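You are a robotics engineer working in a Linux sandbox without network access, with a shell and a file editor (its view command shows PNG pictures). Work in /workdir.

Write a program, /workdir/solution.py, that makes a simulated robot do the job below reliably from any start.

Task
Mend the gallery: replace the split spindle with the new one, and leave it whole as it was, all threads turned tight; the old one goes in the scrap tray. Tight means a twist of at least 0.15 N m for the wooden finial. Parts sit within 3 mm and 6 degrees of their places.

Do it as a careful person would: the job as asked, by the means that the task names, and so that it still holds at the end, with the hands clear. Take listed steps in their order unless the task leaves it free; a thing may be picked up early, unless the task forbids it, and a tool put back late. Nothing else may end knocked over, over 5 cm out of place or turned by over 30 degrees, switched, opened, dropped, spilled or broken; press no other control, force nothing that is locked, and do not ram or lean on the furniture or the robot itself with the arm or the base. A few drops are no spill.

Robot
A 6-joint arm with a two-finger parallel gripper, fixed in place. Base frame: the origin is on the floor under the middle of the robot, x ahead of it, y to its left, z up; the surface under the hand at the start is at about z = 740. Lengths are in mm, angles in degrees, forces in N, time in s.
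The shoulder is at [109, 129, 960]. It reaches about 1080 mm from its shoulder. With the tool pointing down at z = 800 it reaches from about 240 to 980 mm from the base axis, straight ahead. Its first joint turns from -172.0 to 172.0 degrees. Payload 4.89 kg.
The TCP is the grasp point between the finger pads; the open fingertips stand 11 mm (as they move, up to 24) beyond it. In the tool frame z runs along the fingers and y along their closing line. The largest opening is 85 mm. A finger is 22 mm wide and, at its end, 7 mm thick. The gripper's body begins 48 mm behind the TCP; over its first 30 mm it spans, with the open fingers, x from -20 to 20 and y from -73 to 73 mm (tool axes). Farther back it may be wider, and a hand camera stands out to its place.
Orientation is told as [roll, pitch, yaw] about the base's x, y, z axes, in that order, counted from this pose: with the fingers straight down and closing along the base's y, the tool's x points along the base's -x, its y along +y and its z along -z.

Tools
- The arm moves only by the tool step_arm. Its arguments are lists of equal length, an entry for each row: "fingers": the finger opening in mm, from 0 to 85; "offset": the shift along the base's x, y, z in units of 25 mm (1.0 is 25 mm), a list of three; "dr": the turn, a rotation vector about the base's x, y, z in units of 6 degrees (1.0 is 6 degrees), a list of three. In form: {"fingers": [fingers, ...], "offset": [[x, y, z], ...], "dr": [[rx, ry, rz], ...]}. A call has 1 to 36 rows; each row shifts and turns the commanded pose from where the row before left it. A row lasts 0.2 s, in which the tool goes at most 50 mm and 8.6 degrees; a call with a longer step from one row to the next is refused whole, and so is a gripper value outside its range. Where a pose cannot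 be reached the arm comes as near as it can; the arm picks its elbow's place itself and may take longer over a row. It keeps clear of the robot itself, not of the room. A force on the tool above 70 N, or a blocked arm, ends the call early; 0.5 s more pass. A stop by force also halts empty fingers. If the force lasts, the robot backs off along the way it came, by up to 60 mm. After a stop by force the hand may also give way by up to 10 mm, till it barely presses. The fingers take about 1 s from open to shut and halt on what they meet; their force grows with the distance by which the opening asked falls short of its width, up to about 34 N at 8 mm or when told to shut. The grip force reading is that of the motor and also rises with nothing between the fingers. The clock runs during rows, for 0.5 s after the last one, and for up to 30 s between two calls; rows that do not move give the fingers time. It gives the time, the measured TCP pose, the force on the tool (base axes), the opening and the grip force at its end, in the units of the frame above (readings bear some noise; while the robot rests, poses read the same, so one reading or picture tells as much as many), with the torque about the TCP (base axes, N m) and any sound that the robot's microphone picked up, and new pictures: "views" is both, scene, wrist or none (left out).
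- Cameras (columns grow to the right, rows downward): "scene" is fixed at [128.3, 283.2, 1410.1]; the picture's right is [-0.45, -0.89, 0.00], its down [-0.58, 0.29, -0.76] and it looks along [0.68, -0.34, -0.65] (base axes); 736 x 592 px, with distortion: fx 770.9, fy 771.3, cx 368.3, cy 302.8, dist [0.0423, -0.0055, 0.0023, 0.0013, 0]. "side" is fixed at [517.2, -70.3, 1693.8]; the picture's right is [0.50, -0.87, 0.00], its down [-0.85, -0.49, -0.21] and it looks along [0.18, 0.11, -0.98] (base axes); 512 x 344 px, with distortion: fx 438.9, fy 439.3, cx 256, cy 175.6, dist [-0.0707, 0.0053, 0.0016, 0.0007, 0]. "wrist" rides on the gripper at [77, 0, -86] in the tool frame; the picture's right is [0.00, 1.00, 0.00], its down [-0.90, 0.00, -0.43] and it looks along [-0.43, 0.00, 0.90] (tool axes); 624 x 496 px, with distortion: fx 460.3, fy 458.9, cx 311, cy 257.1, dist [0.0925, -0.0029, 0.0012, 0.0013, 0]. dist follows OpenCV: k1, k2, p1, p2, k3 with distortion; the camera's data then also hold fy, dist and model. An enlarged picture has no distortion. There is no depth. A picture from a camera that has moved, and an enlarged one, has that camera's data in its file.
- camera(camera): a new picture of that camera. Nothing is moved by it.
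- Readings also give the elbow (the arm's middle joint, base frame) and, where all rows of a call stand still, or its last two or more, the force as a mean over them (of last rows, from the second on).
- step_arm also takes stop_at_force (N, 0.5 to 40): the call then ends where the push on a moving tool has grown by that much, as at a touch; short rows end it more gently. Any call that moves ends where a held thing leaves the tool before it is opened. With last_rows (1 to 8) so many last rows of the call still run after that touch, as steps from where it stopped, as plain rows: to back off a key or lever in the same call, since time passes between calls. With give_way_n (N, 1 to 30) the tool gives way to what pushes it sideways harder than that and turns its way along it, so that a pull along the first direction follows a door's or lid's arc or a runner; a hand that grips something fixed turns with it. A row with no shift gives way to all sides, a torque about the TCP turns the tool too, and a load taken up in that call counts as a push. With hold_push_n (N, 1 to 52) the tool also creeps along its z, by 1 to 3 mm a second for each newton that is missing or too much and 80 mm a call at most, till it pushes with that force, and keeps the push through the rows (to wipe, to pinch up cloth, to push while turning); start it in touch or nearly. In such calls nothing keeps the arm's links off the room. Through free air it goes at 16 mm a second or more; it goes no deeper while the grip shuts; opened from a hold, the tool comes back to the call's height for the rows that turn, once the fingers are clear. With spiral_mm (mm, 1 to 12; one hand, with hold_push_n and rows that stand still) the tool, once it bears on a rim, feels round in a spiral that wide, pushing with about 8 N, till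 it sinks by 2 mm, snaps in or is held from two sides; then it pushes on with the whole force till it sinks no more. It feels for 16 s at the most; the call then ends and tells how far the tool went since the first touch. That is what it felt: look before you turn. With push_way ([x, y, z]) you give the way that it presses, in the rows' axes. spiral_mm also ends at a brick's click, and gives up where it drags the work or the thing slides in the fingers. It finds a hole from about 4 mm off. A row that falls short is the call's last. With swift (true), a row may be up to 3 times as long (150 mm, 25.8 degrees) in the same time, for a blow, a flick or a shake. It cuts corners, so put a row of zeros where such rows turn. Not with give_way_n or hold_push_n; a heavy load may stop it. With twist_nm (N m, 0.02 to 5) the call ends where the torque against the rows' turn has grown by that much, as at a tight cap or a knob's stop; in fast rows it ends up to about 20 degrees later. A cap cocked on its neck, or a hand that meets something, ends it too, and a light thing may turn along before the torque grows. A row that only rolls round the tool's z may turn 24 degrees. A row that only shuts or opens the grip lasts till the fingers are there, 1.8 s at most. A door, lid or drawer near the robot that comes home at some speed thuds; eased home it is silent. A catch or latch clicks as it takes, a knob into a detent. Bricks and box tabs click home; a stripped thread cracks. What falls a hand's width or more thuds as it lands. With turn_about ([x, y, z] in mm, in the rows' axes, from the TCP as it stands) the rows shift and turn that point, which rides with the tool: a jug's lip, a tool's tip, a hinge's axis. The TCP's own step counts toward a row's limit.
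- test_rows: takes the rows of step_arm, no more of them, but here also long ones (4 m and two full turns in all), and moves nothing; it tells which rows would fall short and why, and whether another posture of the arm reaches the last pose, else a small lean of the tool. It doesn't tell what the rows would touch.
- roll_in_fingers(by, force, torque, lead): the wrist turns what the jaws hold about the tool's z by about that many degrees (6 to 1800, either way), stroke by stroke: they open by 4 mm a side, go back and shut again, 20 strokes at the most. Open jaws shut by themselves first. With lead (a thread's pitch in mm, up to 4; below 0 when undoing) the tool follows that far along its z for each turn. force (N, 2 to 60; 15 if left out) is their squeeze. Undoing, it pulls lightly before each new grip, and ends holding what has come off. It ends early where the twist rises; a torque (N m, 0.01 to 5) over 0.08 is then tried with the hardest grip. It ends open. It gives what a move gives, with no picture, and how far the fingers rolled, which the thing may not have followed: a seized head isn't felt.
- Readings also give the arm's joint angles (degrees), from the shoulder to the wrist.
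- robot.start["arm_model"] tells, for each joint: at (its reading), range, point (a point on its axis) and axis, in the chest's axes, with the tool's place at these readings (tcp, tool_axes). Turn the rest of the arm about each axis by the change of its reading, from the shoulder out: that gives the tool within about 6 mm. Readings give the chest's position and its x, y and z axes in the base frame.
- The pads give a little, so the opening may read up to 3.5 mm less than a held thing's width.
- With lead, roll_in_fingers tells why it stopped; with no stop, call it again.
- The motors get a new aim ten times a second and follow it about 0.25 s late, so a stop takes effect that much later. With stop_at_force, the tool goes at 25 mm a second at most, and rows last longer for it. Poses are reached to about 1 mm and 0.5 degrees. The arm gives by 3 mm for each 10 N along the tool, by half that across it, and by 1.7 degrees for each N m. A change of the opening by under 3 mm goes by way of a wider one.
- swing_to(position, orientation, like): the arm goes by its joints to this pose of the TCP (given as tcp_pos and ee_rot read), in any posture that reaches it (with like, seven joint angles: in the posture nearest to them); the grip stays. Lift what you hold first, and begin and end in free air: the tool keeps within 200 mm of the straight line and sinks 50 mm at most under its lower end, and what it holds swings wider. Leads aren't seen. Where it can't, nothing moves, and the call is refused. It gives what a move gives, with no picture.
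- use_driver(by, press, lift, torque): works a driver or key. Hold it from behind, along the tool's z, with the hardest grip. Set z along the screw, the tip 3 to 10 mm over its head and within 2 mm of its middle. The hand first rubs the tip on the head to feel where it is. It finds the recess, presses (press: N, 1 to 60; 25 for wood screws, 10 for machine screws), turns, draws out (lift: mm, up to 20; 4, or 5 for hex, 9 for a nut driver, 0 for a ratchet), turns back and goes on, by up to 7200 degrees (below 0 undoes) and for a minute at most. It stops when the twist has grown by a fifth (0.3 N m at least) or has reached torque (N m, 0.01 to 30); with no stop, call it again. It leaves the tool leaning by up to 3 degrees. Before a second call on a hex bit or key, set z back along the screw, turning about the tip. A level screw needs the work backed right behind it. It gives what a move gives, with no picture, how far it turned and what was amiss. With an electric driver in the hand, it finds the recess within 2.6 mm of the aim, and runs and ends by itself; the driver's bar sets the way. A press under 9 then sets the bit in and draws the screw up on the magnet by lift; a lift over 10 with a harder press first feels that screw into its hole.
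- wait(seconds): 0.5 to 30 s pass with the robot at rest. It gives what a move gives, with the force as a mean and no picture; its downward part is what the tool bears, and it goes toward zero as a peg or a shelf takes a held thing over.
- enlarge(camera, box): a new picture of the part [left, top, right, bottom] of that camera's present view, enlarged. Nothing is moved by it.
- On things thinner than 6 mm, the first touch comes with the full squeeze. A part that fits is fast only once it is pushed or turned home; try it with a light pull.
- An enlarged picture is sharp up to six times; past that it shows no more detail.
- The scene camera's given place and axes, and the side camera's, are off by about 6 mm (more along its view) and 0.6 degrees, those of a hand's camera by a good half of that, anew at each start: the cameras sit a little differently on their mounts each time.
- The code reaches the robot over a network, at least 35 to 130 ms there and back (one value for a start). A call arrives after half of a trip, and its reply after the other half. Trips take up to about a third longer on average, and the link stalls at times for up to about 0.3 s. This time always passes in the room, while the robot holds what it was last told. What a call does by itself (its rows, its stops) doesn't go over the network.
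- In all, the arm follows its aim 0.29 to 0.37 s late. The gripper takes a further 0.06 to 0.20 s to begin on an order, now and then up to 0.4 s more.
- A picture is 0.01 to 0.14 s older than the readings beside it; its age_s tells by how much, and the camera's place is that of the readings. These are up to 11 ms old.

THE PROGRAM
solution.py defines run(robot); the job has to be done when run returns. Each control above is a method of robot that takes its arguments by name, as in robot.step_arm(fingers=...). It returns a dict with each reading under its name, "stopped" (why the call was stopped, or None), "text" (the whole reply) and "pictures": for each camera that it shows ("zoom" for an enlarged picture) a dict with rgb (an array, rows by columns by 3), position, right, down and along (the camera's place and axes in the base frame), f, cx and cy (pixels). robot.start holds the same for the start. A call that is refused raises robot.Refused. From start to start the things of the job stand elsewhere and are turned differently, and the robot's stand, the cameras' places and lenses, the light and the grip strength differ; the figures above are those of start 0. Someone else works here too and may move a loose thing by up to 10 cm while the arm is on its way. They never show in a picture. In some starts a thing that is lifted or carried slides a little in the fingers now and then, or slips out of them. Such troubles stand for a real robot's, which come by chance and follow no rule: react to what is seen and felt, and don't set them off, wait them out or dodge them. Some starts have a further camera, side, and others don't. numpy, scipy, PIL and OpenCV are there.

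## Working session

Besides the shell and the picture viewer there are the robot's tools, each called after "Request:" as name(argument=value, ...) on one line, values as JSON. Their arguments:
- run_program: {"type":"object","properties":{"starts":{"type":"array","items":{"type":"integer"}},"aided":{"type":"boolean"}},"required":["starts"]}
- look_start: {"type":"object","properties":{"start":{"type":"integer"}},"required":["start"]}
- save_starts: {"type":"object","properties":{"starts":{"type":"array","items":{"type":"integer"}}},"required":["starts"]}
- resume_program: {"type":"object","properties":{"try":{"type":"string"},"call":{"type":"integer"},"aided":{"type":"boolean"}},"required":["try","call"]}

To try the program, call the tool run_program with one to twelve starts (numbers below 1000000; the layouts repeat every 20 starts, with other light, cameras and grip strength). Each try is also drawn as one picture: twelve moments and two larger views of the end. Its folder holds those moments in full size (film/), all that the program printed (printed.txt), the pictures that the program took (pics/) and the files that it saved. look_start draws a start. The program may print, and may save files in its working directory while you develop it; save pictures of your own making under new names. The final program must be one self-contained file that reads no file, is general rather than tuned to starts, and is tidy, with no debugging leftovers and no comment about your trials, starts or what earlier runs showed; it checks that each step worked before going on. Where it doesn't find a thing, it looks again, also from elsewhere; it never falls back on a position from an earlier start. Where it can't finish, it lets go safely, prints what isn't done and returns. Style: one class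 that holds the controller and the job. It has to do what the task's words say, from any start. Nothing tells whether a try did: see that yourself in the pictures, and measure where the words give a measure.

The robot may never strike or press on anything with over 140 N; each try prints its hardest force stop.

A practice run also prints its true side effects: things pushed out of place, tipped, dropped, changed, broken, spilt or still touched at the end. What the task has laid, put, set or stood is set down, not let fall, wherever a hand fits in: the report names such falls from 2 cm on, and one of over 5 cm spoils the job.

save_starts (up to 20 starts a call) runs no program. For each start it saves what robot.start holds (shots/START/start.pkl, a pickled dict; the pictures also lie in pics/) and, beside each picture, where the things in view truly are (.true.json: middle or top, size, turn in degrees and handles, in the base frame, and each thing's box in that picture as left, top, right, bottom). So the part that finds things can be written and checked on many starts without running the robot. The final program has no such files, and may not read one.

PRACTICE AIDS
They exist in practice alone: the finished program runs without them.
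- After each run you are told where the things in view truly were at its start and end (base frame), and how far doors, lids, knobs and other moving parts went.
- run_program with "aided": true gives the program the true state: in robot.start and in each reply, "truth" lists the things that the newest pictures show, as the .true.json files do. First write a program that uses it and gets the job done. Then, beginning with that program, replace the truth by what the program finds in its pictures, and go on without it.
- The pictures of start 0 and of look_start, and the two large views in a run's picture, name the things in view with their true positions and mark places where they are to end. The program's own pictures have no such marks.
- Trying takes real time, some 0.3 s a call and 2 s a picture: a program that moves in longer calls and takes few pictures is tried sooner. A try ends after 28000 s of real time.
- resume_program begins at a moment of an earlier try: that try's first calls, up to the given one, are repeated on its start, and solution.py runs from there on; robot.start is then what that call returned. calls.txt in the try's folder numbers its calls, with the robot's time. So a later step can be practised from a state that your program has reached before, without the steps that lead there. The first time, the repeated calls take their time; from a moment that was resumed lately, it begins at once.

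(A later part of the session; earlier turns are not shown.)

```bash
cd /workdir; cat src/a_geometry.py src/b_model.py
```

```text
"""Mend the desk gallery: swap its split spindle for the spare one.

Lengths are in mm, angles in degrees. A pose is a 4 x 4 matrix in the base
frame. The gallery's frame has x along its rails, y away from the robot and
its origin on the table. A shape is a list of convex point sets.
"""
from itertools import chain, product
from operator import itemgetter
from types import SimpleNamespace

import cv2
import numpy as np
from scipy.optimize import least_squares
from scipy.spatial.transform import Rotation

inv = np.linalg.inv
norm = np.linalg.norm
first, second = itemgetter(0), itemgetter(1)
UP = np.array([0.0, 0.0, 1.0])
STILL = np.zeros(3)


# ---------------------------------------------------------------- geometry

def pose(at=STILL, yaw=0.0, pitch=0.0, roll=0.0):
    result = np.eye(4)
    result[:3, :3] = Rotation.from_euler("xyz", [roll, pitch, yaw], degrees=True).as_matrix()
    result[:3, 3] = at
    return result


def nudge(six):
    """The pose of a shift and a rotation vector."""
    result = np.eye(4)
    result[:3, :3] = Rotation.from_rotvec(six[3:], degrees=True).as_matrix()
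    result[:3, 3] = six[:3]
    return result


def turn_between(start, end):
    """The rotation vector, in base axes, from one pose to another."""
    return Rotation.from_matrix(end[:3, :3] @ start[:3, :3].T).as_rotvec(degrees=True)


def apply(frame, points):
    return np.asarray(points, float) @ frame[:3, :3].T + frame[:3, 3]


def shifted(frame, by):
    return pose(by) @ frame


def bearing(vector):
    return float(np.degrees(np.arctan2(vector[1], vector[0])))


def wrap(angle, period=360.0):
    return (angle + period / 2) % period - period / 2


def lattice(xs, ys, zs):
    return np.stack(np.meshgrid(xs, ys, zs, indexing="ij"), -1).reshape(-1, 3).astype(float)


def block(xs, ys, zs):
    return [lattice(xs, ys, zs)]


def lathe(profile):
    """A turned shape from (height, radius) pairs."""
    angles = np.linspace(0, 2 * np.pi, 24, endpoint=False)
    rings = [np.column_stack([r * np.cos(angles), r * np.sin(angles), np.full(24, h)])
             for h, r in profile]
    return [np.vstack(pair) for pair in zip(rings, rings[1:])]


def placed(shape, frame):
    return [apply(frame, piece) for piece in shape]


def middle(shape):
    points = np.vstack(shape)
    return (points.min(0) + points.max(0)) / 2


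def tilt_of(frame):
    return float(np.degrees(np.arccos(np.clip(frame[2, 2], -1, 1))))


def corners_of(shape):
    points = np.vstack(shape)
    return lattice(*zip(points.min(0), points.max(0)))


# --------------------------------------------------------------- the parts

TABLE_Z = 740.0
POSTS = (-110.0, 110.0)
SLOTS = (-72.0, -36.0, 0.0, 36.0, 72.0)
SLOT_Z, RAIL_Z, FINIAL_Z, STUD_TOP = 17.0, 101.0, 115.0, 123.0
TENON = 13.0
THREAD_PITCH, THREAD_TURNS = 1.0, 6.2
TIGHT = 0.25
PLAY, TIGHT_PLAY, MOST_LEAN = 13.0, 8.0, 61.0
WAY_IN = (0, 20, 45, 80, 120, 160)
TRAY_SIZE = (45.0, 70.0, 26.0)
TRAY_FLOOR, TRAY_LEEWAY = 4.0, 40.0

SPINDLE_PROFILE = [(0, 2), (2, 3.5), (13, 3.5), (13, 6.6), (18, 6.6), (22.5, 4.4), (34.1, 7.3),
                   (61.2, 3.5), (64.1, 6.2), (84, 6.2), (84, 3.4), (88, 3.4), (92, 1.5)]
FINIAL_PROFILE = [(0, 10.8), (4.9, 10.6), (8.8, 7), (14.1, 11.7), (25.3, 11.7), (32.6, 3.9),
                  (36.7, 4.5), (41.3, 0.9)]
POST_PROFILE = [(30, 10.6), (38.7, 10.4), (42.7, 6.6), (56.6, 10.1), (84.7, 6.1), (92.1, 10.1), (101, 10.1)]
SPINDLE = lathe(SPINDLE_PROFILE)
FINIAL = lathe(FINIAL_PROFILE)
TRAY = [np.vstack([piece for corner in lattice((-35, 35), (-60, 60), [0])
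                   for piece in placed(lathe([(0, 8), (26, 10)]), pose(corner))])]
RAIL = block((-129.4, 129.4), (-12.6, 12.6), (0.5, 13.5))
FRAME = block((-129.6, 129.6), (-16.8, 16.8), (9.6, 30.3)) + [
    piece for x in POSTS for piece in placed(lathe(POST_PROFILE), pose((x, 0, 0)))]
GALLERY = (FRAME + placed(RAIL, pose((0, 0, RAIL_Z)))
           + [piece for x in POSTS for piece in placed(FINIAL, pose((x, 0, FINIAL_Z)))]
           + [piece for x in SLOTS for piece in placed(SPINDLE, pose((x, 0, SLOT_Z)))])


# width: what the fingers read on it; falls: the pitch and roll in which it may come to rest;
# rests: those in which it is set down, the most useful first.
FINIAL_KIND = dict(shape=FINIAL, width=23.5, falls=((0, 0), (90, 0), (121, 0), (180, 0)), rests=((0, 0), (90, 0)))
SPINDLE_KIND = dict(shape=SPINDLE, width=13.0, falls=((0, 0), (90, 0)), rests=((90, 0), (55, 0)))
RAIL_KIND = dict(shape=RAIL, width=26.0, falls=((0, 0), (0, 90)),
                 rests=((0, 0), (90, 0), (-90, 0), (0, 180), (0, 90), (0, -90)))


def new_part(name, kind, home, dark=False):
    """A part's record. Its state is "placed" (at home), "held", "loose" or "lost"."""
    points = np.vstack(kind["shape"])
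    return SimpleNamespace(**kind, name=name, home=home, pose=home, state="placed", dark=dark,
                           middle=middle(kind["shape"]), missed_at=STILL,
                           filling=solid(*zip(points.min(0), points.max(0)), 13))


def resting(part, heading, pitch, roll):
    """A pose in which a part touches the table, its middle over the origin."""
    frame = pose(STILL, heading, pitch, roll) @ pose(-part.middle)
    return shifted(frame, (TABLE_Z - apply(frame, np.vstack(part.shape))[:, 2].min()) * UP)


def postures(part, heading):
    """The ways in which a part can rest on the table, with its long side along a heading."""
    return [resting(part, heading + turn, pitch, roll) for pitch, roll in part.falls
            for turn in ((0, 180) if pitch % 180 else (0,))]


def fingertip(opening):
    """How far the fingertips stand beyond the TCP."""
    return 24.0 - 13.0 * (max(opening - 8.0, 0.0) / 77.0) ** 2


def finger_shape(opening):
    """What the fingers hide from the wrist camera, in the hand's frame (z up the fingers)."""
    tip, gap = -fingertip(opening), opening / 2
    return [piece for side in (-1, 1) for piece in
            block((-11, 11), (side * gap, side * (gap + 8)), (tip, tip + 40))
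            + block((-15, 15), (side * (gap + 3), side * (gap + 24)), (tip + 10, 50))
            + block((-20, 20), (side * (gap + 3), side * 80), (tip + 42, 55))]


def side_grip(width, height, beyond, pitch, turn=0, axis=np.eye(4)):
    """A grip on a long part: the hand leans against its axis, and the pads end beyond that."""
    corner = (11 * np.sign(pitch + 90), 0, 0)
    hand = pose((beyond, 0, height), pitch=pitch) @ pose(UP * fingertip(width) - corner, turn)
    return SimpleNamespace(width=width, hand=axis @ hand)


def rail_grips(frame):
    """From above if it lies right way up; else leaning, so that it can be turned over by way of its end."""
    def group(rolls, leans, alongs):
        return [(frame, side_grip(14 if roll % 180 else 26, along, 6.3, lean - 90,
                                  axis=pose((0, 0, 7), turn, 0, roll) @ pose(pitch=90)))
                for roll in rolls for lean in leans for along in alongs for turn in (0, 180)]

    others, alongs = (180, 90, -90), (-35, 0, -60, 35, 60, -90, 90)
    return [group([0], [0], alongs[:5]), group([0], [45], [0]), group([0], (0, 15, -15, 30, -30), alongs),
            group(others, [45], [0]), group(others, (0, 20, -20), alongs)]


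def turned_grips(part, frame):
    """Along its axis if it stands; else leaning, so that it can be stood up; else anyhow."""
    finial, upright = part.shape is FINIAL, tilt_of(frame) < 12
    height, beyond = (20, 9.7) if finial else (74, 5)
    spins = sorted(range(-165, 181, 15), key=abs)
    if upright:
        frames = [pose(frame[:3, 3], bearing(part.home[:, 0]) + 90 + spin) for spin in spins]
        groups = [[SimpleNamespace(width=part.width, hand=pose((0, 0, 29 if finial else 87)))],
                  [side_grip(part.width, 20 if finial else 76, 11, -45)]]
    else:
        frames = [pose(frame[:3, 3], bearing(frame[:, 2]), tilt_of(frame)) @ pose(yaw=spin) for spin in spins]
        groups = [[side_grip(part.width, height, beyond, pitch) for pitch in (-35, -45)],
                  [side_grip(part.width, height, beyond, -90, turn) for turn in (0, 180)]]
    yield from ([(spun, grip) for spun in (frames if upright else frames[:1]) for grip in group]
                for group in (groups[::-1] if part.dark else groups))
    others = [side_grip(part.width, at, min(beyond, 7), pitch, turn)
              for pitch, turn in ((-90, 0), (-90, 180), (-65, 0), (-115, 180), (-40, 0), (-140, 180))
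              for at in ((height,) if finial else (height, 32, 15))]
    others += [side_grip(41, 20.5, 5, -90, turn) for turn in (90, -90) if finial]
    yield [(spun, grip) for spun in frames for grip in others]
    awkward = [side_grip(part.width, at, 4, -90, turn) for turn in (0, 180, 15, -15, 165, 195)
               for at in ((12, 5, 26) if finial else (80, 10, 50))]
    yield [(spun, grip) for spun in frames for grip in awkward]


def grips(part, frame):
    """Groups of ways to take a part at a pose, the most useful first: that pose, spun to suit, and a grip."""
    for group in rail_grips(frame) if part.shape is RAIL else turned_grips(part, frame):
        ways = [(spun, grip) for spun, grip in group if tilt_of(spun @ grip.hand) < MOST_LEAN]
        if ways:
            yield ways


def backed(hand, by):
    """The hand drawn back, as nearly upward as the line of its fingers lets it."""
    way = UP - hand[:3, 1] * hand[2, 1]
    return shifted(hand, by * way / norm(way))


# ----------------------------------------------------------------- the arm

# The hand's frame is the pose that the readings give: z up the fingers, y along their closing line.
WRIST = 242.0
SIDE_STEP, WRIST_LINK, ARM_REACH = 134.0, 100.0, 805.0
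ROLL_LIMIT, STROKE = 171.0, 334.0

# Poses of the hand in the gallery's frame from which the wrist camera is calibrated.
SURVEY = [pose((0, -120, 335), 90), pose((40, 0, 270), 0), pose((70, -100, 190), 90, -40),
          pose((-70, -100, 190), 90, -40), pose((-40, 0, 270), 180)]
# Offsets of the hand for the views in which a loose part is measured.
TRIPOD = [(0, 45, 0), (0, -45, 0), (-70, 0, 0)]


def arm_axes(shoulder, point, up):
    """For a hand at a point: the axis of the shoulder's and elbow's joints, and the wrist link's."""
    out = point + WRIST * up - shoulder
    pan = np.arctan2(out[1], out[0]) - np.arcsin(min(SIDE_STEP / norm(out[:2]), 1.0))
    across = np.array([-np.sin(pan), np.cos(pan), 0.0])
    link = np.cross(across, up)
    return across, link / norm(link)


def roll_of(shoulder, hand):
    """The angle of the last joint at a pose of the hand."""
    link = arm_axes(shoulder, hand[:3, 3], hand[:3, 2])[1]
    return bearing(link @ hand[:3, :2])


def hand_at(shoulder, point, up, roll):
    """The hand's pose for a place, a direction of the fingers and an angle of the last joint."""
    up = up / norm(up)
    link = arm_axes(shoulder, point, up)[1]
    hand = pose(point)
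    hand[:3, :3] = np.column_stack([link, np.cross(up, link), up])
    return hand @ pose(yaw=-roll)


def stretch(shoulder, hand):
    """The distance that the upper arm and the forearm have to span."""
    across, link = arm_axes(shoulder, hand[:3, 3], hand[:3, 2])
    out = apply(hand, (0, 0, WRIST)) - WRIST_LINK * link - shoulder
    return norm(out - across * (out @ across))


def in_reach(shoulder, hand):
    across = arm_axes(shoulder, hand[:3, 3], hand[:3, 2])[0]
    return (abs(across @ hand[:3, 2]) < 0.9 and 200 < stretch(shoulder, hand) < ARM_REACH
            and abs(roll_of(shoulder, hand)) <= ROLL_LIMIT)


def drawn_in(shoulder, hand):
    """A pose of the hand, brought toward the shoulder if the arm can't stretch so far."""
    inward = (shoulder - hand[:3, 3]) * (1, 1, 0)
    return shifted(hand, 1.2 * max(stretch(shoulder, hand) - ARM_REACH - 5, 0) * inward / norm(inward))


def solid(xs, ys, zs, step):
    return lattice(*(np.linspace(low, high, int(np.ceil(abs(high - low) / step)) + 1)
                     for low, high in (xs, ys, zs)))


def hand_points(shoulder, hand, opening):
    """Points that fill the fingers, the gripper, its camera and the wrist."""
    tip, gap = -fingertip(opening), opening / 2
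    wide = min(gap + 42, 73)
    points = [solid((-20, 20), (-wide, wide), (48, 78), 15),
              solid((-38, 38), (-45, 45), (78, 140), 20),
              solid((-42, 42), (-42, 42), (140, WRIST + 50), 28),
              solid((-102, -52), (-25, 25), (76, 125), 17)]
    for side in (-1, 1):
        points += [solid((-10, 10), (side * gap, side * (gap + 7)), (tip + 1, tip + 12), 10),
                   solid((-12, 12), (side * gap, side * (gap + 15)), (tip + 13, tip + 38), 12),
                   solid((-17, 17), (side * gap, side * (gap + 28)), (tip + 42, 48), 14)]
    across, link = arm_axes(shoulder, hand[:3, 3], hand[:3, 2])
    axes = np.array([link, across, np.cross(link, across)])
    wrist = solid((-WRIST_LINK - 50, 0), (-170, 55), (-50, 50), 34) @ axes + apply(hand, (0, 0, WRIST))
    return np.vstack([apply(hand, np.vstack(points)), wrist])


def bounds(shape, frame):
    """An obstacle: the box around a shape."""
    points = np.vstack(shape)
    return SimpleNamespace(into=inv(frame), low=points.min(0), high=points.max(0))


def distance(points, boxes):
    gaps = [999.0]
    for box in boxes:
        local = apply(box.into, points)
        gaps.append(norm(local - np.clip(local, box.low, box.high), axis=1).min())
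    return min(gaps)
```

```bash
cd /workdir; cat src/c_vision.py
```

```text
# ------------------------------------------------------------------ vision

def camera_of(picture):
    camera = np.eye(4)
    camera[:3] = np.column_stack([picture[key] for key in ("right", "down", "along", "position")])
    camera[:3, :3] = Rotation.from_matrix(camera[:3, :3]).as_matrix()
    return camera


def make_view(picture, camera):
    """An undistorted picture, its colours relative to the grey around, and the camera's pose."""
    rgb = picture["rgb"].astype(np.float32)
    lens = np.array([[picture["f"], 0, picture["cx"]],
                     [0, picture.get("fy", picture["f"]), picture["cy"]], [0, 0, 1]], float)
    hidden = np.zeros(rgb.shape[:2], np.uint8)
    if picture.get("dist") is not None:
        maps = cv2.initUndistortRectifyMap(lens, np.array(picture["dist"], float), None, lens,
                                           rgb.shape[1::-1], cv2.CV_32FC1)
        rgb = cv2.remap(rgb, *maps, cv2.INTER_CUBIC, borderMode=cv2.BORDER_REPLICATE).clip(0, 255)
        hidden = cv2.remap(hidden, *maps, cv2.INTER_NEAREST, borderValue=1)
    hidden[:2] = hidden[-2:] = hidden[:, :2] = hidden[:, -2:] = 1

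    rgb = cv2.GaussianBlur(rgb, (0, 0), 0.8)
    logs = np.log(rgb + 5)
    warm, red = logs[..., 0] - logs[..., 2], logs[..., 0] - logs[..., 1]
    dull = (warm < 0.5) & (rgb[..., 1] >= np.percentile(rgb[..., 1][warm < 0.5], 60))
    cast = np.median(warm[dull])
    return SimpleNamespace(
        lens=lens, pose=camera, hidden=hidden, rgb=rgb, wood=warm - cast > 0.58,
        warm=warm - cast, red=red - np.median(red[dull]),
        light=logs[..., 1] - np.median(logs[..., 1][dull]),
        chroma=rgb[..., 0] - np.float32(np.exp(cast)) * rgb[..., 2])


def to_pixels(view, local):
    """Pixels of points given in the camera's frame."""
    depth = np.maximum(local[..., 2:], 1.0)
    return local[..., :2] / depth * np.diag(view.lens)[:2] + view.lens[:2, 2]


def project(view, points):
    return to_pixels(view, apply(inv(view.pose), points))


def on_level(view, pixel, z):
    """Where a pixel's ray meets the height z."""
    ray = view.pose[:3, :3] @ inv(view.lens) @ np.append(pixel, 1.0)
    return view.pose[:3, 3] + ray * (z - view.pose[2, 3]) / min(ray[2], -1e-3)


def sample(image, pixels, outside=0.0):
    """An image's values at any array of pixels."""
    count = pixels.size // 2
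    flat = np.zeros((-(-max(count, 1) // 1024) * 1024, 2), np.float32)
    flat[:count] = pixels.reshape(-1, 2).clip(-9, 9000)
    values = cv2.remap(np.asarray(image, np.float32), flat.reshape(-1, 1024, 2), None,
                       cv2.INTER_LINEAR, borderValue=outside)
    return values.ravel()[:count].reshape(pixels.shape[:-1])


def grown(mask, by):
    disc = cv2.getStructuringElement(cv2.MORPH_ELLIPSE, (2 * by + 1, 2 * by + 1))
    return cv2.dilate(mask.astype(np.uint8), disc) > 0


def hulls(view, shape, frame):
    """The corners of each piece's outline, as points of the shape and as pixels."""
    to_camera = inv(view.pose) @ frame
    for piece in shape:
        local = apply(to_camera, piece)
        if local[:, 2].min() > 5:
            pixels = to_pixels(view, local)
            order = cv2.convexHull(pixels.astype(np.float32), returnPoints=False).ravel()
            yield piece[order], pixels[order]


def silhouette(view, shape, frame=np.eye(4)):
    mask = np.zeros(view.hidden.shape, np.uint8)
    for _, pixels in hulls(view, shape, frame):
        cv2.fillConvexPoly(mask, np.round(pixels * 8).astype(np.int32), 1, shift=3)
    return mask > 0


def outline(view, shape, frame, cover):
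    """Points of a shape that lie on its visible outline, with their normals in the picture."""
    points, normals = [np.zeros((0, 3))], [np.zeros((0, 2))]
    for corners, pixels in hulls(view, shape, frame):
        sides = np.roll(pixels, -1, 0) - pixels
        lengths = norm(sides, axis=1) + 1e-6
        ends = np.cumsum(lengths)
        along = np.arange(1.5, min(ends[-1], 9000), 3.0)
        side = np.searchsorted(ends, along)
        back = ((ends[side] - along) / lengths[side])[:, None]
        points.append(corners[side] * back + np.roll(corners, -1, 0)[side] * (1 - back))
        normals.append((sides[:, ::-1] * (1, -1) / lengths[:, None])[side])
    points, normals = np.vstack(points), np.vstack(normals)
    pixels = project(view, apply(frame, points))
    own = silhouette(view, shape, frame)
    free = sample(cover, pixels, 1) == 0
    for step in (2.0, 4.0):
        free &= sample(own, pixels + step * normals) < 0.3
    return points[free], normals[free]


def wood_edges(view, pixels, normals, reach):
    """The nearest clear step from wood to something else along each normal."""
    steps = np.arange(-reach - 3, reach + 3.1, 0.5)
    rays = pixels[:, None] + steps[:, None] * normals[:, None]
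    chroma, warm = sample(view.chroma, rays), sample(view.warm, rays)
    fall = chroma[:, 4:-8] - chroma[:, 8:-4]
    offsets = steps[6:-6]
    fitting = (warm[:, :-12] > 0.5) & (warm[:, 12:] < 0.55) & (sample(view.hidden, rays, 1)[:, 12:] == 0)
    best = np.argmax(fall * fitting * np.exp(-0.5 * (offsets / reach) ** 2), 1)
    near = np.abs(offsets - offsets[best][:, None]) <= 1.5
    rows = np.arange(len(best))
    weights = np.maximum(fall - 0.5 * fall[rows, best][:, None], 0) * near + 1e-9
    found = fitting[rows, best] & (fall[rows, best] > 4)
    return pixels + ((weights @ offsets) / weights.sum(1))[:, None] * normals, found


def fit(views, shape, start, spread, reaches=(8, 4, 2.5, 2.5), others=(), axes=np.eye(4),
        mount_spread=np.zeros(6)):
    """Fit a shape's outline to the wood in the views.

    spread says how far the shape may be off along and about the axes, mount_spread the same for
    the camera (0 holds that axis). others is the shape of the wood around it. The views take the
    new mount. Returns the pose and the share of the outline that lies on an edge.
    """
    pivot = axes.copy()
    pivot[:3, 3] = apply(start, middle(shape))
    rest = inv(pivot) @ start
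    scale = np.concatenate([spread, mount_spread, [1.0]])
    free = scale > 0
    values = np.zeros(13)
    cameras = [view.pose for view in views]
    covers = [grown(view.hidden | silhouette(view, others), 3) for view in views]
    share = 0.0

    def misses(scaled, matches):
        values[free] = scaled * scale[free]
        frame, mount = pivot @ nudge(values[:6]) @ rest, nudge(values[6:12])
        return np.concatenate([
            np.sum((to_pixels(view, apply(inv(camera @ mount) @ frame, points)) - edges) * normals, 1)
            + values[12] for view, camera, (points, normals, edges) in zip(views, cameras, matches)])

    def costs(scaled, matches, reach):
        miss = misses(scaled, matches)
        return np.concatenate([miss / np.sqrt(1 + (miss / (0.3 * reach)) ** 2), 1.5 * scaled])

    for reach in reaches:
        frame, matches, count = pivot @ nudge(values[:6]) @ rest, [], 0
        for view, cover in zip(views, covers):
            points, normals = outline(view, shape, frame, cover)
            edges, found = wood_edges(view, project(view, apply(frame, points)), normals, reach)
            matches.append((points[found], normals[found], edges[found]))
            count += len(points)
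        if sum(len(match[0]) for match in matches) < 12:
            return start, 0.0
        best = least_squares(costs, values[free] / scale[free], args=(matches, reach), max_nfev=25)
        share = np.sum(np.abs(misses(best.x, matches)) < 1.5) / count
        for view, camera in zip(views, cameras):
            view.pose = camera @ nudge(values[6:12])
    return pivot @ nudge(values[:6]) @ rest, share


def overlap(view, shape, frame, others=()):
    """How well a shape's silhouette agrees with the wood at and around it, from 0 to 1."""
    own = silhouette(view, shape, frame)
    margin = int(np.clip(8 * view.lens[0, 0] / norm(frame[:3, 3] - view.pose[:3, 3]), 3, 25))
    region = grown(own, margin) & ~grown(view.hidden | silhouette(view, others), 2)
    return np.sum(own & view.wood & region) / (np.sum((own | view.wood) & region) + 20)


def match(view, image, probes, weights, centres, yaws, count=1):
    """Scores and poses, well apart and the best first, of weighted probe points on an image."""
    to_camera = inv(view.pose)
    local = apply(to_camera, centres).astype(np.float32)
    table = []
    for yaw in yaws:
        offsets = (probes @ (to_camera @ pose(yaw=yaw))[:3, :3].T).astype(np.float32)
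        table.append(sample(image, to_pixels(view, local[:, None] + offsets)) @ weights)
    scores, turns, found = np.max(table, 0), np.argmax(table, 0), []
    while len(found) < count and np.isfinite(scores.max()):
        best = scores.argmax()
        found.append((scores[best], pose(centres[best], yaws[turns[best]])))
        scores[norm(centres - centres[best], axis=1) < 50] = -np.inf
    return found


def around(point, radius, step):
    offsets = np.arange(-radius, radius + 1e-6, step)
    return lattice(offsets, offsets, [0]) + point


def spot_gallery(view, centres, yaws):
    """The gallery's pose as one view shows it, and how sure that is."""
    wood = np.clip((view.warm - 0.4) / 0.6, 0, 1).astype(np.float32)
    size = view.lens[0, 0] / max(view.pose[2, 3] - TABLE_Z, 150) * 0.8
    thin = cv2.GaussianBlur(wood, (0, 0), 4 * size) - cv2.GaussianBlur(wood, (0, 0), 40 * size)
    centres = centres[sample(thin, project(view, centres + (0, 0, RAIL_Z + 7))) > 0.1]
    if not len(centres):
        return None, 0.0
    probes = np.vstack([lattice(np.linspace(-122, 122, 11), [0], [22, RAIL_Z + 7]),
                        lattice(POSTS, [0], [50, 70, 90, FINIAL_Z + 12, FINIAL_Z + 22])])
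    best = (None, 0.0)
    for _, start in match(view, thin, probes, np.ones(len(probes)), centres, yaws, 12):
        frame, share = fit([view], GALLERY, start, (15, 15, 0, 0, 0, 6), (12 * size, 6 * size, 3))
        best = max(best, (frame, share * overlap(view, GALLERY, frame)), key=second)
    frame, quality = best
    if frame is not None and frame[:3, 1] @ frame[:3, 3] < 0:
        frame = frame @ pose(yaw=180)
    return frame, quality


def against_table(view, gallery):
    """Warmth, redness and lightness relative to the table in front of the gallery."""
    pixels = project(view, apply(gallery, solid((-170, 400), (-170, -50), (0, 0), 8)))
    pixels = pixels[sample(view.hidden, pixels, 1) == 0]
    if len(pixels) < 60:
        return view.warm, view.red, view.light
    light = sample(view.light, pixels)
    pixels = pixels[(light >= np.median(light)) & (sample(view.warm, pixels) < 0.4) | (light == light.max())]
    return [image - np.median(sample(image, pixels)) for image in (view.warm, view.red, view.light)]


def spot_tray(view, gallery):
    """The tray's pose as one view shows it, and how sure that is."""
    warm, _, light = against_table(view, gallery)
    hidden = view.hidden | grown(view.wood, 2)
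    steel = np.clip(-warm / 0.3 - light / 1.2, 0, 1) * (warm < 0.1) * (light < -0.1)
    steel = np.where(hidden, 0.45, steel)
    half_x, half_y, height = TRAY_SIZE

    def border(margin, z):
        xs, ys = (-half_x - margin, half_x + margin), (-half_y - margin, half_y + margin)
        return np.vstack([lattice(xs, np.linspace(*ys, 13)[1:-1], [z]),
                          lattice(np.linspace(*xs, 9)[1:-1], ys, [z])])

    inside = np.vstack([border(-3, height - 2), border(-8, 4), border(-25, 4)])
    outside = np.vstack([border(7, height), border(7, 0), border(18, height / 2)])
    probes = np.vstack([inside, outside])
    weights = np.concatenate([np.ones(len(inside)), -np.ones(len(outside))]) / len(inside)
    centres = apply(gallery, solid((-300, 450), (-260, 160), (0, 0), 10))
    _, rough = match(view, steel, probes, weights, centres, np.arange(0, 180, 10))[0]
    blue = -warm - 0.1 * light
    view = SimpleNamespace(**{**vars(view), "hidden": hidden, "warm": 4 * blue, "chroma": 150 * blue})
    frame, share = max((fit([view], TRAY, rough @ pose((0, along, 0)), (10, 10, 0, 0, 0, 6), (20, 10, 5, 3))
                        for along in (0, -20, 20)), key=second)
    pixels = project(view, apply(frame, probes))
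    seen, values = sample(hidden, pixels, 1) == 0, sample(steel, pixels)
    if seen.mean() < 0.45:
        return frame, 0.0
    contrast = values[seen & (weights > 0)].mean() - values[seen & (weights < 0)].mean()
    return frame, min(contrast, share - 0.15)


def bare_table(view, gallery):
    """The mask of what has the table's colour and smoothness."""
    warm, red, light = against_table(view, gallery)
    bare = (warm > -0.11) & (warm < 0.25) & (np.abs(red) < 0.1) & (light > -0.75) & (light < 0.4)
    grain = np.abs(cv2.GaussianBlur(view.light, (0, 0), 1.5) - cv2.GaussianBlur(view.light, (0, 0), 4))
    return bare & (cv2.GaussianBlur(grain, (0, 0), 5) < 0.011) & (view.hidden == 0)


def hole_depth(view, rail, x):
    """How much less like wood the rail's upper face is at x than round it; nan where it isn't seen."""
    rims = [apply(rail, lathe([(13.5, radius)] * 2)[0] + (x, 0, 0)) for radius in (1.5, 6.5)]
    inner, outer = (np.median(sample(np.where(view.hidden, np.nan, view.chroma), project(view, rim), np.nan))
                    for rim in rims)
    return 1 - inner / max(outer, 5.0)


def view_for(part, view):
    """The view in which only a part's own colour counts as wood; the split spindle is dark red."""
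    if not part.dark:
        return view
    tint = cv2.morphologyEx(view.red - 0.2 * view.warm, cv2.MORPH_CLOSE, np.ones((7, 7), np.uint8))
    return SimpleNamespace(**{**vars(view), "warm": 3.5 * tint, "chroma": 100 * tint, "wood": tint > 0.16})


def settle(view, part, frame, pixel, level):
    """Shift a pose to a height at which the part's silhouette is centred on a pixel."""
    target = on_level(view, pixel, level)
    frame = shifted(frame, target - apply(frame, part.middle))
    own = np.argwhere(silhouette(view, part.shape, frame) & ~view.hidden.astype(bool))
    if norm(target) > 1500 or not len(own):
        return frame, 0
    return shifted(frame, target - on_level(view, own.mean(0)[::-1], level)), len(own)


def spot(view, part, others):
    """Poses at which a view seems to show a loose part, each after its quality, the best first."""
    loose = view.wood & ~grown(view.hidden | silhouette(view, others), 3)
    _, labels, stats, centres = cv2.connectedComponentsWithStats(loose.astype(np.uint8))
    found = []
    for label in 1 + np.argsort(-stats[1:, cv2.CC_STAT_AREA])[:14]:
        area, pixel = stats[label, cv2.CC_STAT_AREA], centres[label]
        if area < 40:
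            break
        long_side = 5 * np.linalg.eigh(np.cov(np.nonzero(labels == label)[::-1]))[1][:, 1]
        heading = bearing(on_level(view, pixel + long_side, TABLE_Z) - on_level(view, pixel - long_side, TABLE_Z))
        options = []
        for posture in postures(part, heading):
            level = apply(posture, part.middle)[2]
            frame, size = settle(view, part, posture, pixel, level)
            if not 0.25 * size < area < 3.5 * size:
                continue
            starts = [(frame, 0)]
            if area > 1.2 * size:
                raised = min((view.pose[2, 3] - level) * (1 - np.sqrt(size / area)), STUD_TOP)
                starts.append((settle(view, part, posture, pixel, level + raised)[0], 15))
            for frame, leeway in starts:
                frame, share = fit([view], part.shape, frame, (8, 8, leeway, 0, 0, 6), (10, 5, 3), others)
                quality = 0.7 * overlap(view, part.shape, frame, others) + 0.3 * share
                options.append((quality - leeway / 300, frame))
        if options:
            found.append(max(options, key=first))
    return sorted((item for item in found if item[0] > 0.5), key=first, reverse=True)
```

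```bash
cd /workdir; cat src/d_motion.py
```

```text
# ----------------------------------------------------------------- the job

class GalleryMender:
    """Drives the robot through the repair. A step that goes wrong raises RuntimeError."""

    def __init__(self, robot):
        self.robot = robot
        self.reading = robot.start
        self.shoulder = (np.array(robot.start["chest position"], float)
                         + np.array(robot.start["arm_model"]["point"][0]) @ np.array(robot.start["chest axes"]))
        self.start, self.aim = self.hand(), self.hand()
        self.doubt = np.array([1.0, 1.0, 1.0, 0.1, 0.1, 0.1])
        self.fingers = float(np.clip(robot.start["opening"], 0, 85))
        self.span = 0.0
        self.mount = inv(self.aim) @ camera_of(robot.start["pictures"]["wrist"])
        self.gallery = self.tray = self.tray_home = self.table = self.held = self.in_hand = None
        self.rail = self.old = self.new = None
        self.finials, self.parts, self.fixed_wood, self.fixtures = [], [], [], []

    # ---- moving

    def hand(self):
        roll, pitch, yaw = self.reading["ee_rot"]
        return pose(self.reading["tcp_pos"], yaw, pitch, roll)

    def force(self):
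        return np.array(self.reading.get("mean force") or self.reading["force"], float)

    def note(self, reply, noise, unknown):
        """Take in a reply and bring the estimate of the commanded pose up to date.

        Rows count from the commanded pose, which the readings show only with noise and with the
        arm's give. unknown marks the axes along which the call has left it at an unknown place.
        """
        self.reading = reply
        hand = self.hand()
        give = 0.15 * (self.force() + hand[:3, 2] * (self.force() @ hand[:3, 2]))
        error = np.concatenate([hand[:3, 3] - give - self.aim[:3, 3], turn_between(self.aim, hand)])
        noise = np.array([noise] * 3 + [0.3] * 3)
        self.doubt += np.where(unknown | (np.abs(error) > 4 * noise + 1.5), 1e6, 0.001)
        gain = self.doubt / (self.doubt + noise ** 2)
        self.doubt *= 1 - gain
        point = self.aim[:3, 3] + (gain * error)[:3]
        self.aim = nudge(np.concatenate([STILL, (gain * error)[3:]])) @ self.aim
        self.aim[:3, 3] = point
        if self.held is not None:
            self.held.pose = hand @ self.in_hand
            if reply["opening"] < self.span - 7 or "left the tool" in (reply["stopped"] or ""):
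                part, self.held = self.held, None
                part.state = "lost"
                raise RuntimeError(f"the {part.name} slipped from the fingers")

    def send(self, poses, **options):
        """Run rows through these poses. Returns why they were stopped, or None."""
        for done in range(0, len(poses), 36):
            rows = [self.aim] + poses[done:done + 36]
            shifts = np.array([b[:3, 3] - a[:3, 3] for a, b in zip(rows, rows[1:])])
            turns = np.array([turn_between(a, b) for a, b in zip(rows, rows[1:])])
            reply = self.robot.step_arm(fingers=[self.fingers] * len(shifts),
                                        offset=(shifts / 25).round(5).tolist(),
                                        dr=(turns / 6).round(5).tolist(), **options)
            steps = np.abs(np.hstack([shifts, turns])).max(0)
            speed = norm(steps[:3])
            unknown = (steps > 0.3) & bool(reply["stopped"]) | ("hold_push_n" in options)
            self.aim = rows[-1].copy()
            self.note(reply, 0.5 + speed / 20 if speed > 0.3 else 1.5, unknown)
            if reply["stopped"]:
                return reply["stopped"]
        return None

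    def way(self, start, goal, speed):
        """Poses from one to the other that keep within the arm's reach and the last joint's range."""
        rolls = [roll_of(self.shoulder, hand) for hand in (start, goal)]
        lean = np.degrees(np.arccos(min(start[:3, 2] @ goal[:3, 2], 1.0)))
        fewest = int(max(norm(goal[:3, 3] - start[:3, 3]) / speed, np.hypot(rolls[1] - rolls[0], lean) / 8)) + 1
        for count in range(fewest, 3 * fewest + 9):
            poses = [start]
            for share in np.linspace(0, 1, count + 1)[1:]:
                blend = (1 - share) * start + share * goal
                hand = hand_at(self.shoulder, blend[:3, 3], blend[:3, 2], np.interp(share, (0, 1), rolls))
                poses.append(drawn_in(self.shoulder, hand))
            if all(norm(turn_between(a, b)) < 8.3 and norm(a[:3, 3] - b[:3, 3]) < 49
                   for a, b in zip(poses, poses[1:])):
                return poses[1:]
        raise RuntimeError("the arm can't go that way")

    def move(self, goal, speed=45.0, rest=0, **options):
        """A straight move through free air."""
        poses = self.way(self.aim, goal, speed)
        stopped = self.send(poses + poses[-1:] * rest, **options)
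        if stopped or norm(self.aim[:3, 3] - poses[-1][:3, 3]) > 8:
            raise RuntimeError(f"a move fell short: {stopped}")

    def rise(self, by, speed=20.0, **options):
        self.move(shifted(self.aim, by * UP), speed, **options)

    def touch(self, depth, force, speed=3.0):
        """Go down until something is felt; True if it was."""
        return bool(self.send(self.way(self.aim, shifted(self.aim, -depth * UP), speed), stop_at_force=force))

    def roll(self, by, step=23.9, **options):
        count = int(np.ceil(abs(by) / step))
        return self.send([self.aim @ pose(yaw=by * (k + 1) / count) for k in range(count)], **options)

    def set_fingers(self, opening):
        self.fingers = float(opening)
        self.send([self.aim])

    def open_fingers(self):
        self.set_fingers(self.span + PLAY)

    def press(self, force, spiral):
        """Push down and feel round until the held part has sunk into its place."""
        self.send([self.aim] * 5, hold_push_n=force, spiral_mm=spiral, push_way=[0, 0, -1])

    # ---- keeping clear

    def obstacles(self, but=None, tray=True):
        boxes = self.fixtures + [bounds(part.shape, part.pose) for part in self.parts
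                                 if part is not but and part.state in ("placed", "loose")]
        if tray and self.tray is not None:
            x, y, z = TRAY_SIZE
            walls = [block((-x, x), (side * y, side * (y - 5)), (0, z)) for side in (-1, 1)]
            walls += [block((side * x, side * (x - 5)), (-y, y), (0, z)) for side in (-1, 1)]
            boxes += [bounds(wall, self.tray) for wall in walls]
        return boxes

    def body(self, hand, opening, laden=True):
        """Points that fill the hand and what it holds."""
        points = hand_points(self.shoulder, hand, opening)
        if self.held is None or not laden:
            return points
        return np.vstack([points, apply(hand @ self.in_hand, self.held.filling)])

    def clearance(self, hand, opening, boxes, backs=WAY_IN, laden=True, sink=1.0):
        """How far the hand stays from the obstacles on its way in to a pose; 0 if it can't go there."""
        if tilt_of(hand) > MOST_LEAN or not in_reach(self.shoulder, hand):
            return 0.0
        gap = 999.0 * (hand_points(self.shoulder, hand, opening)[:, 2].min() > TABLE_Z - sink)
        for back in backs:
            if gap > 0:
                gap = min(gap, distance(self.body(backed(hand, back), opening, laden), boxes))
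        return gap

    def leaflet(self, foot=45):
        """The room that the leaflet may take: it leans back from somewhere behind the gallery."""
        return [bounds(block((-500, 600), (0, 300), (0, 300)), self.gallery @ pose((0, foot, 0), roll=-26))]

    def travel(self, goal, rest=0):
        """Go up as far as need be, across, and down to the goal."""
        boxes = self.obstacles() + self.leaflet()
        lowest = max(self.aim[2, 3], goal[2, 3])
        opening = max(self.fingers, self.reading["opening"])
        best = (-1.0, None, None)
        for height in np.arange(lowest, max(lowest, TABLE_Z + 380) + 1, 15):
            start, end = (drawn_in(self.shoulder, shifted(hand, (height - hand[2, 3]) * UP))
                          for hand in (self.aim, goal))
            points = np.vstack([self.body(hand, opening) for hand in [start] + self.way(start, end, 15)])
            best = max(best, (min(distance(points, boxes), points[:, 2].min() - TABLE_Z), start, end), key=first)
            if best[0] > 14:
                break
        gap, start, end = best
        if gap < 3:
            raise RuntimeError("no free way for the hand")
        speed = 45.0 if self.held is None else 30.0
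        for stop in [hand for hand, low in ((start, self.aim), (end, goal)) if hand[2, 3] > low[2, 3] + 1] + [goal]:
            points = np.vstack([self.body(hand, opening) for hand in self.way(self.aim, stop, 15)])
            guard = {"stop_at_force": 15} if distance(points, boxes) < 8 else {}
            self.move(stop, 5 if guard else speed, rest if stop is goal else 0, **guard)

    # ---- looking

    def look(self):
        view = make_view(self.robot.camera(camera="wrist")["pictures"]["wrist"], self.hand() @ self.mount)
        view.hidden |= silhouette(view, finger_shape(self.reading["opening"]), self.hand())
        return view

    def look_from(self, hand):
        if self.held is None:
            self.fingers = 85.0
        self.travel(hand, rest=1)
        return self.look()

    def fixed_views(self):
        for name in self.robot.start["pictures"]:
            if name != "wrist":
                picture = self.robot.camera(camera=name)["pictures"][name]
                yield make_view(picture, camera_of(picture))

    def lookout(self, point, height, aside):
        """A pose of the hand from which its camera looks down on a point of the table."""
        boxes = self.obstacles() + self.leaflet()
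        facing, outward = bearing(self.gallery[:, 1]), bearing(point - self.shoulder)
        for yaw, back, pitch in ((facing, 0, 0), (facing, 50, 0), (outward, 50, 0), (facing, 110, -15),
                                 (outward, 110, -15), (facing, 190, -30), (outward, 190, -30)):
            hand = pose((point[0], point[1], TABLE_Z + height), yaw) @ pose(np.add(aside, (-back, 0, 0)), pitch=pitch)
            if self.clearance(hand, 85, boxes, backs=[0]) > 14:
                return hand
        return None

    def views_of(self, points, height, asides=(STILL,)):
        for point in points:
            for aside in asides:
                hand = self.lookout(point, height, aside)
                if hand is not None:
                    yield self.look_from(hand)

    def sweep(self, near):
        """Points from above which the whole work place is seen, the nearest first."""
        return sorted(apply(self.gallery, lattice((-160, 70, 300), (-130, 10), [0])), key=lambda p: norm(p - near))

    def wood_around(self, part):
        return self.fixed_wood + [piece for other in self.parts if other is not part and other.state != "lost"
                                  for piece in placed(other.shape, other.pose)]
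```

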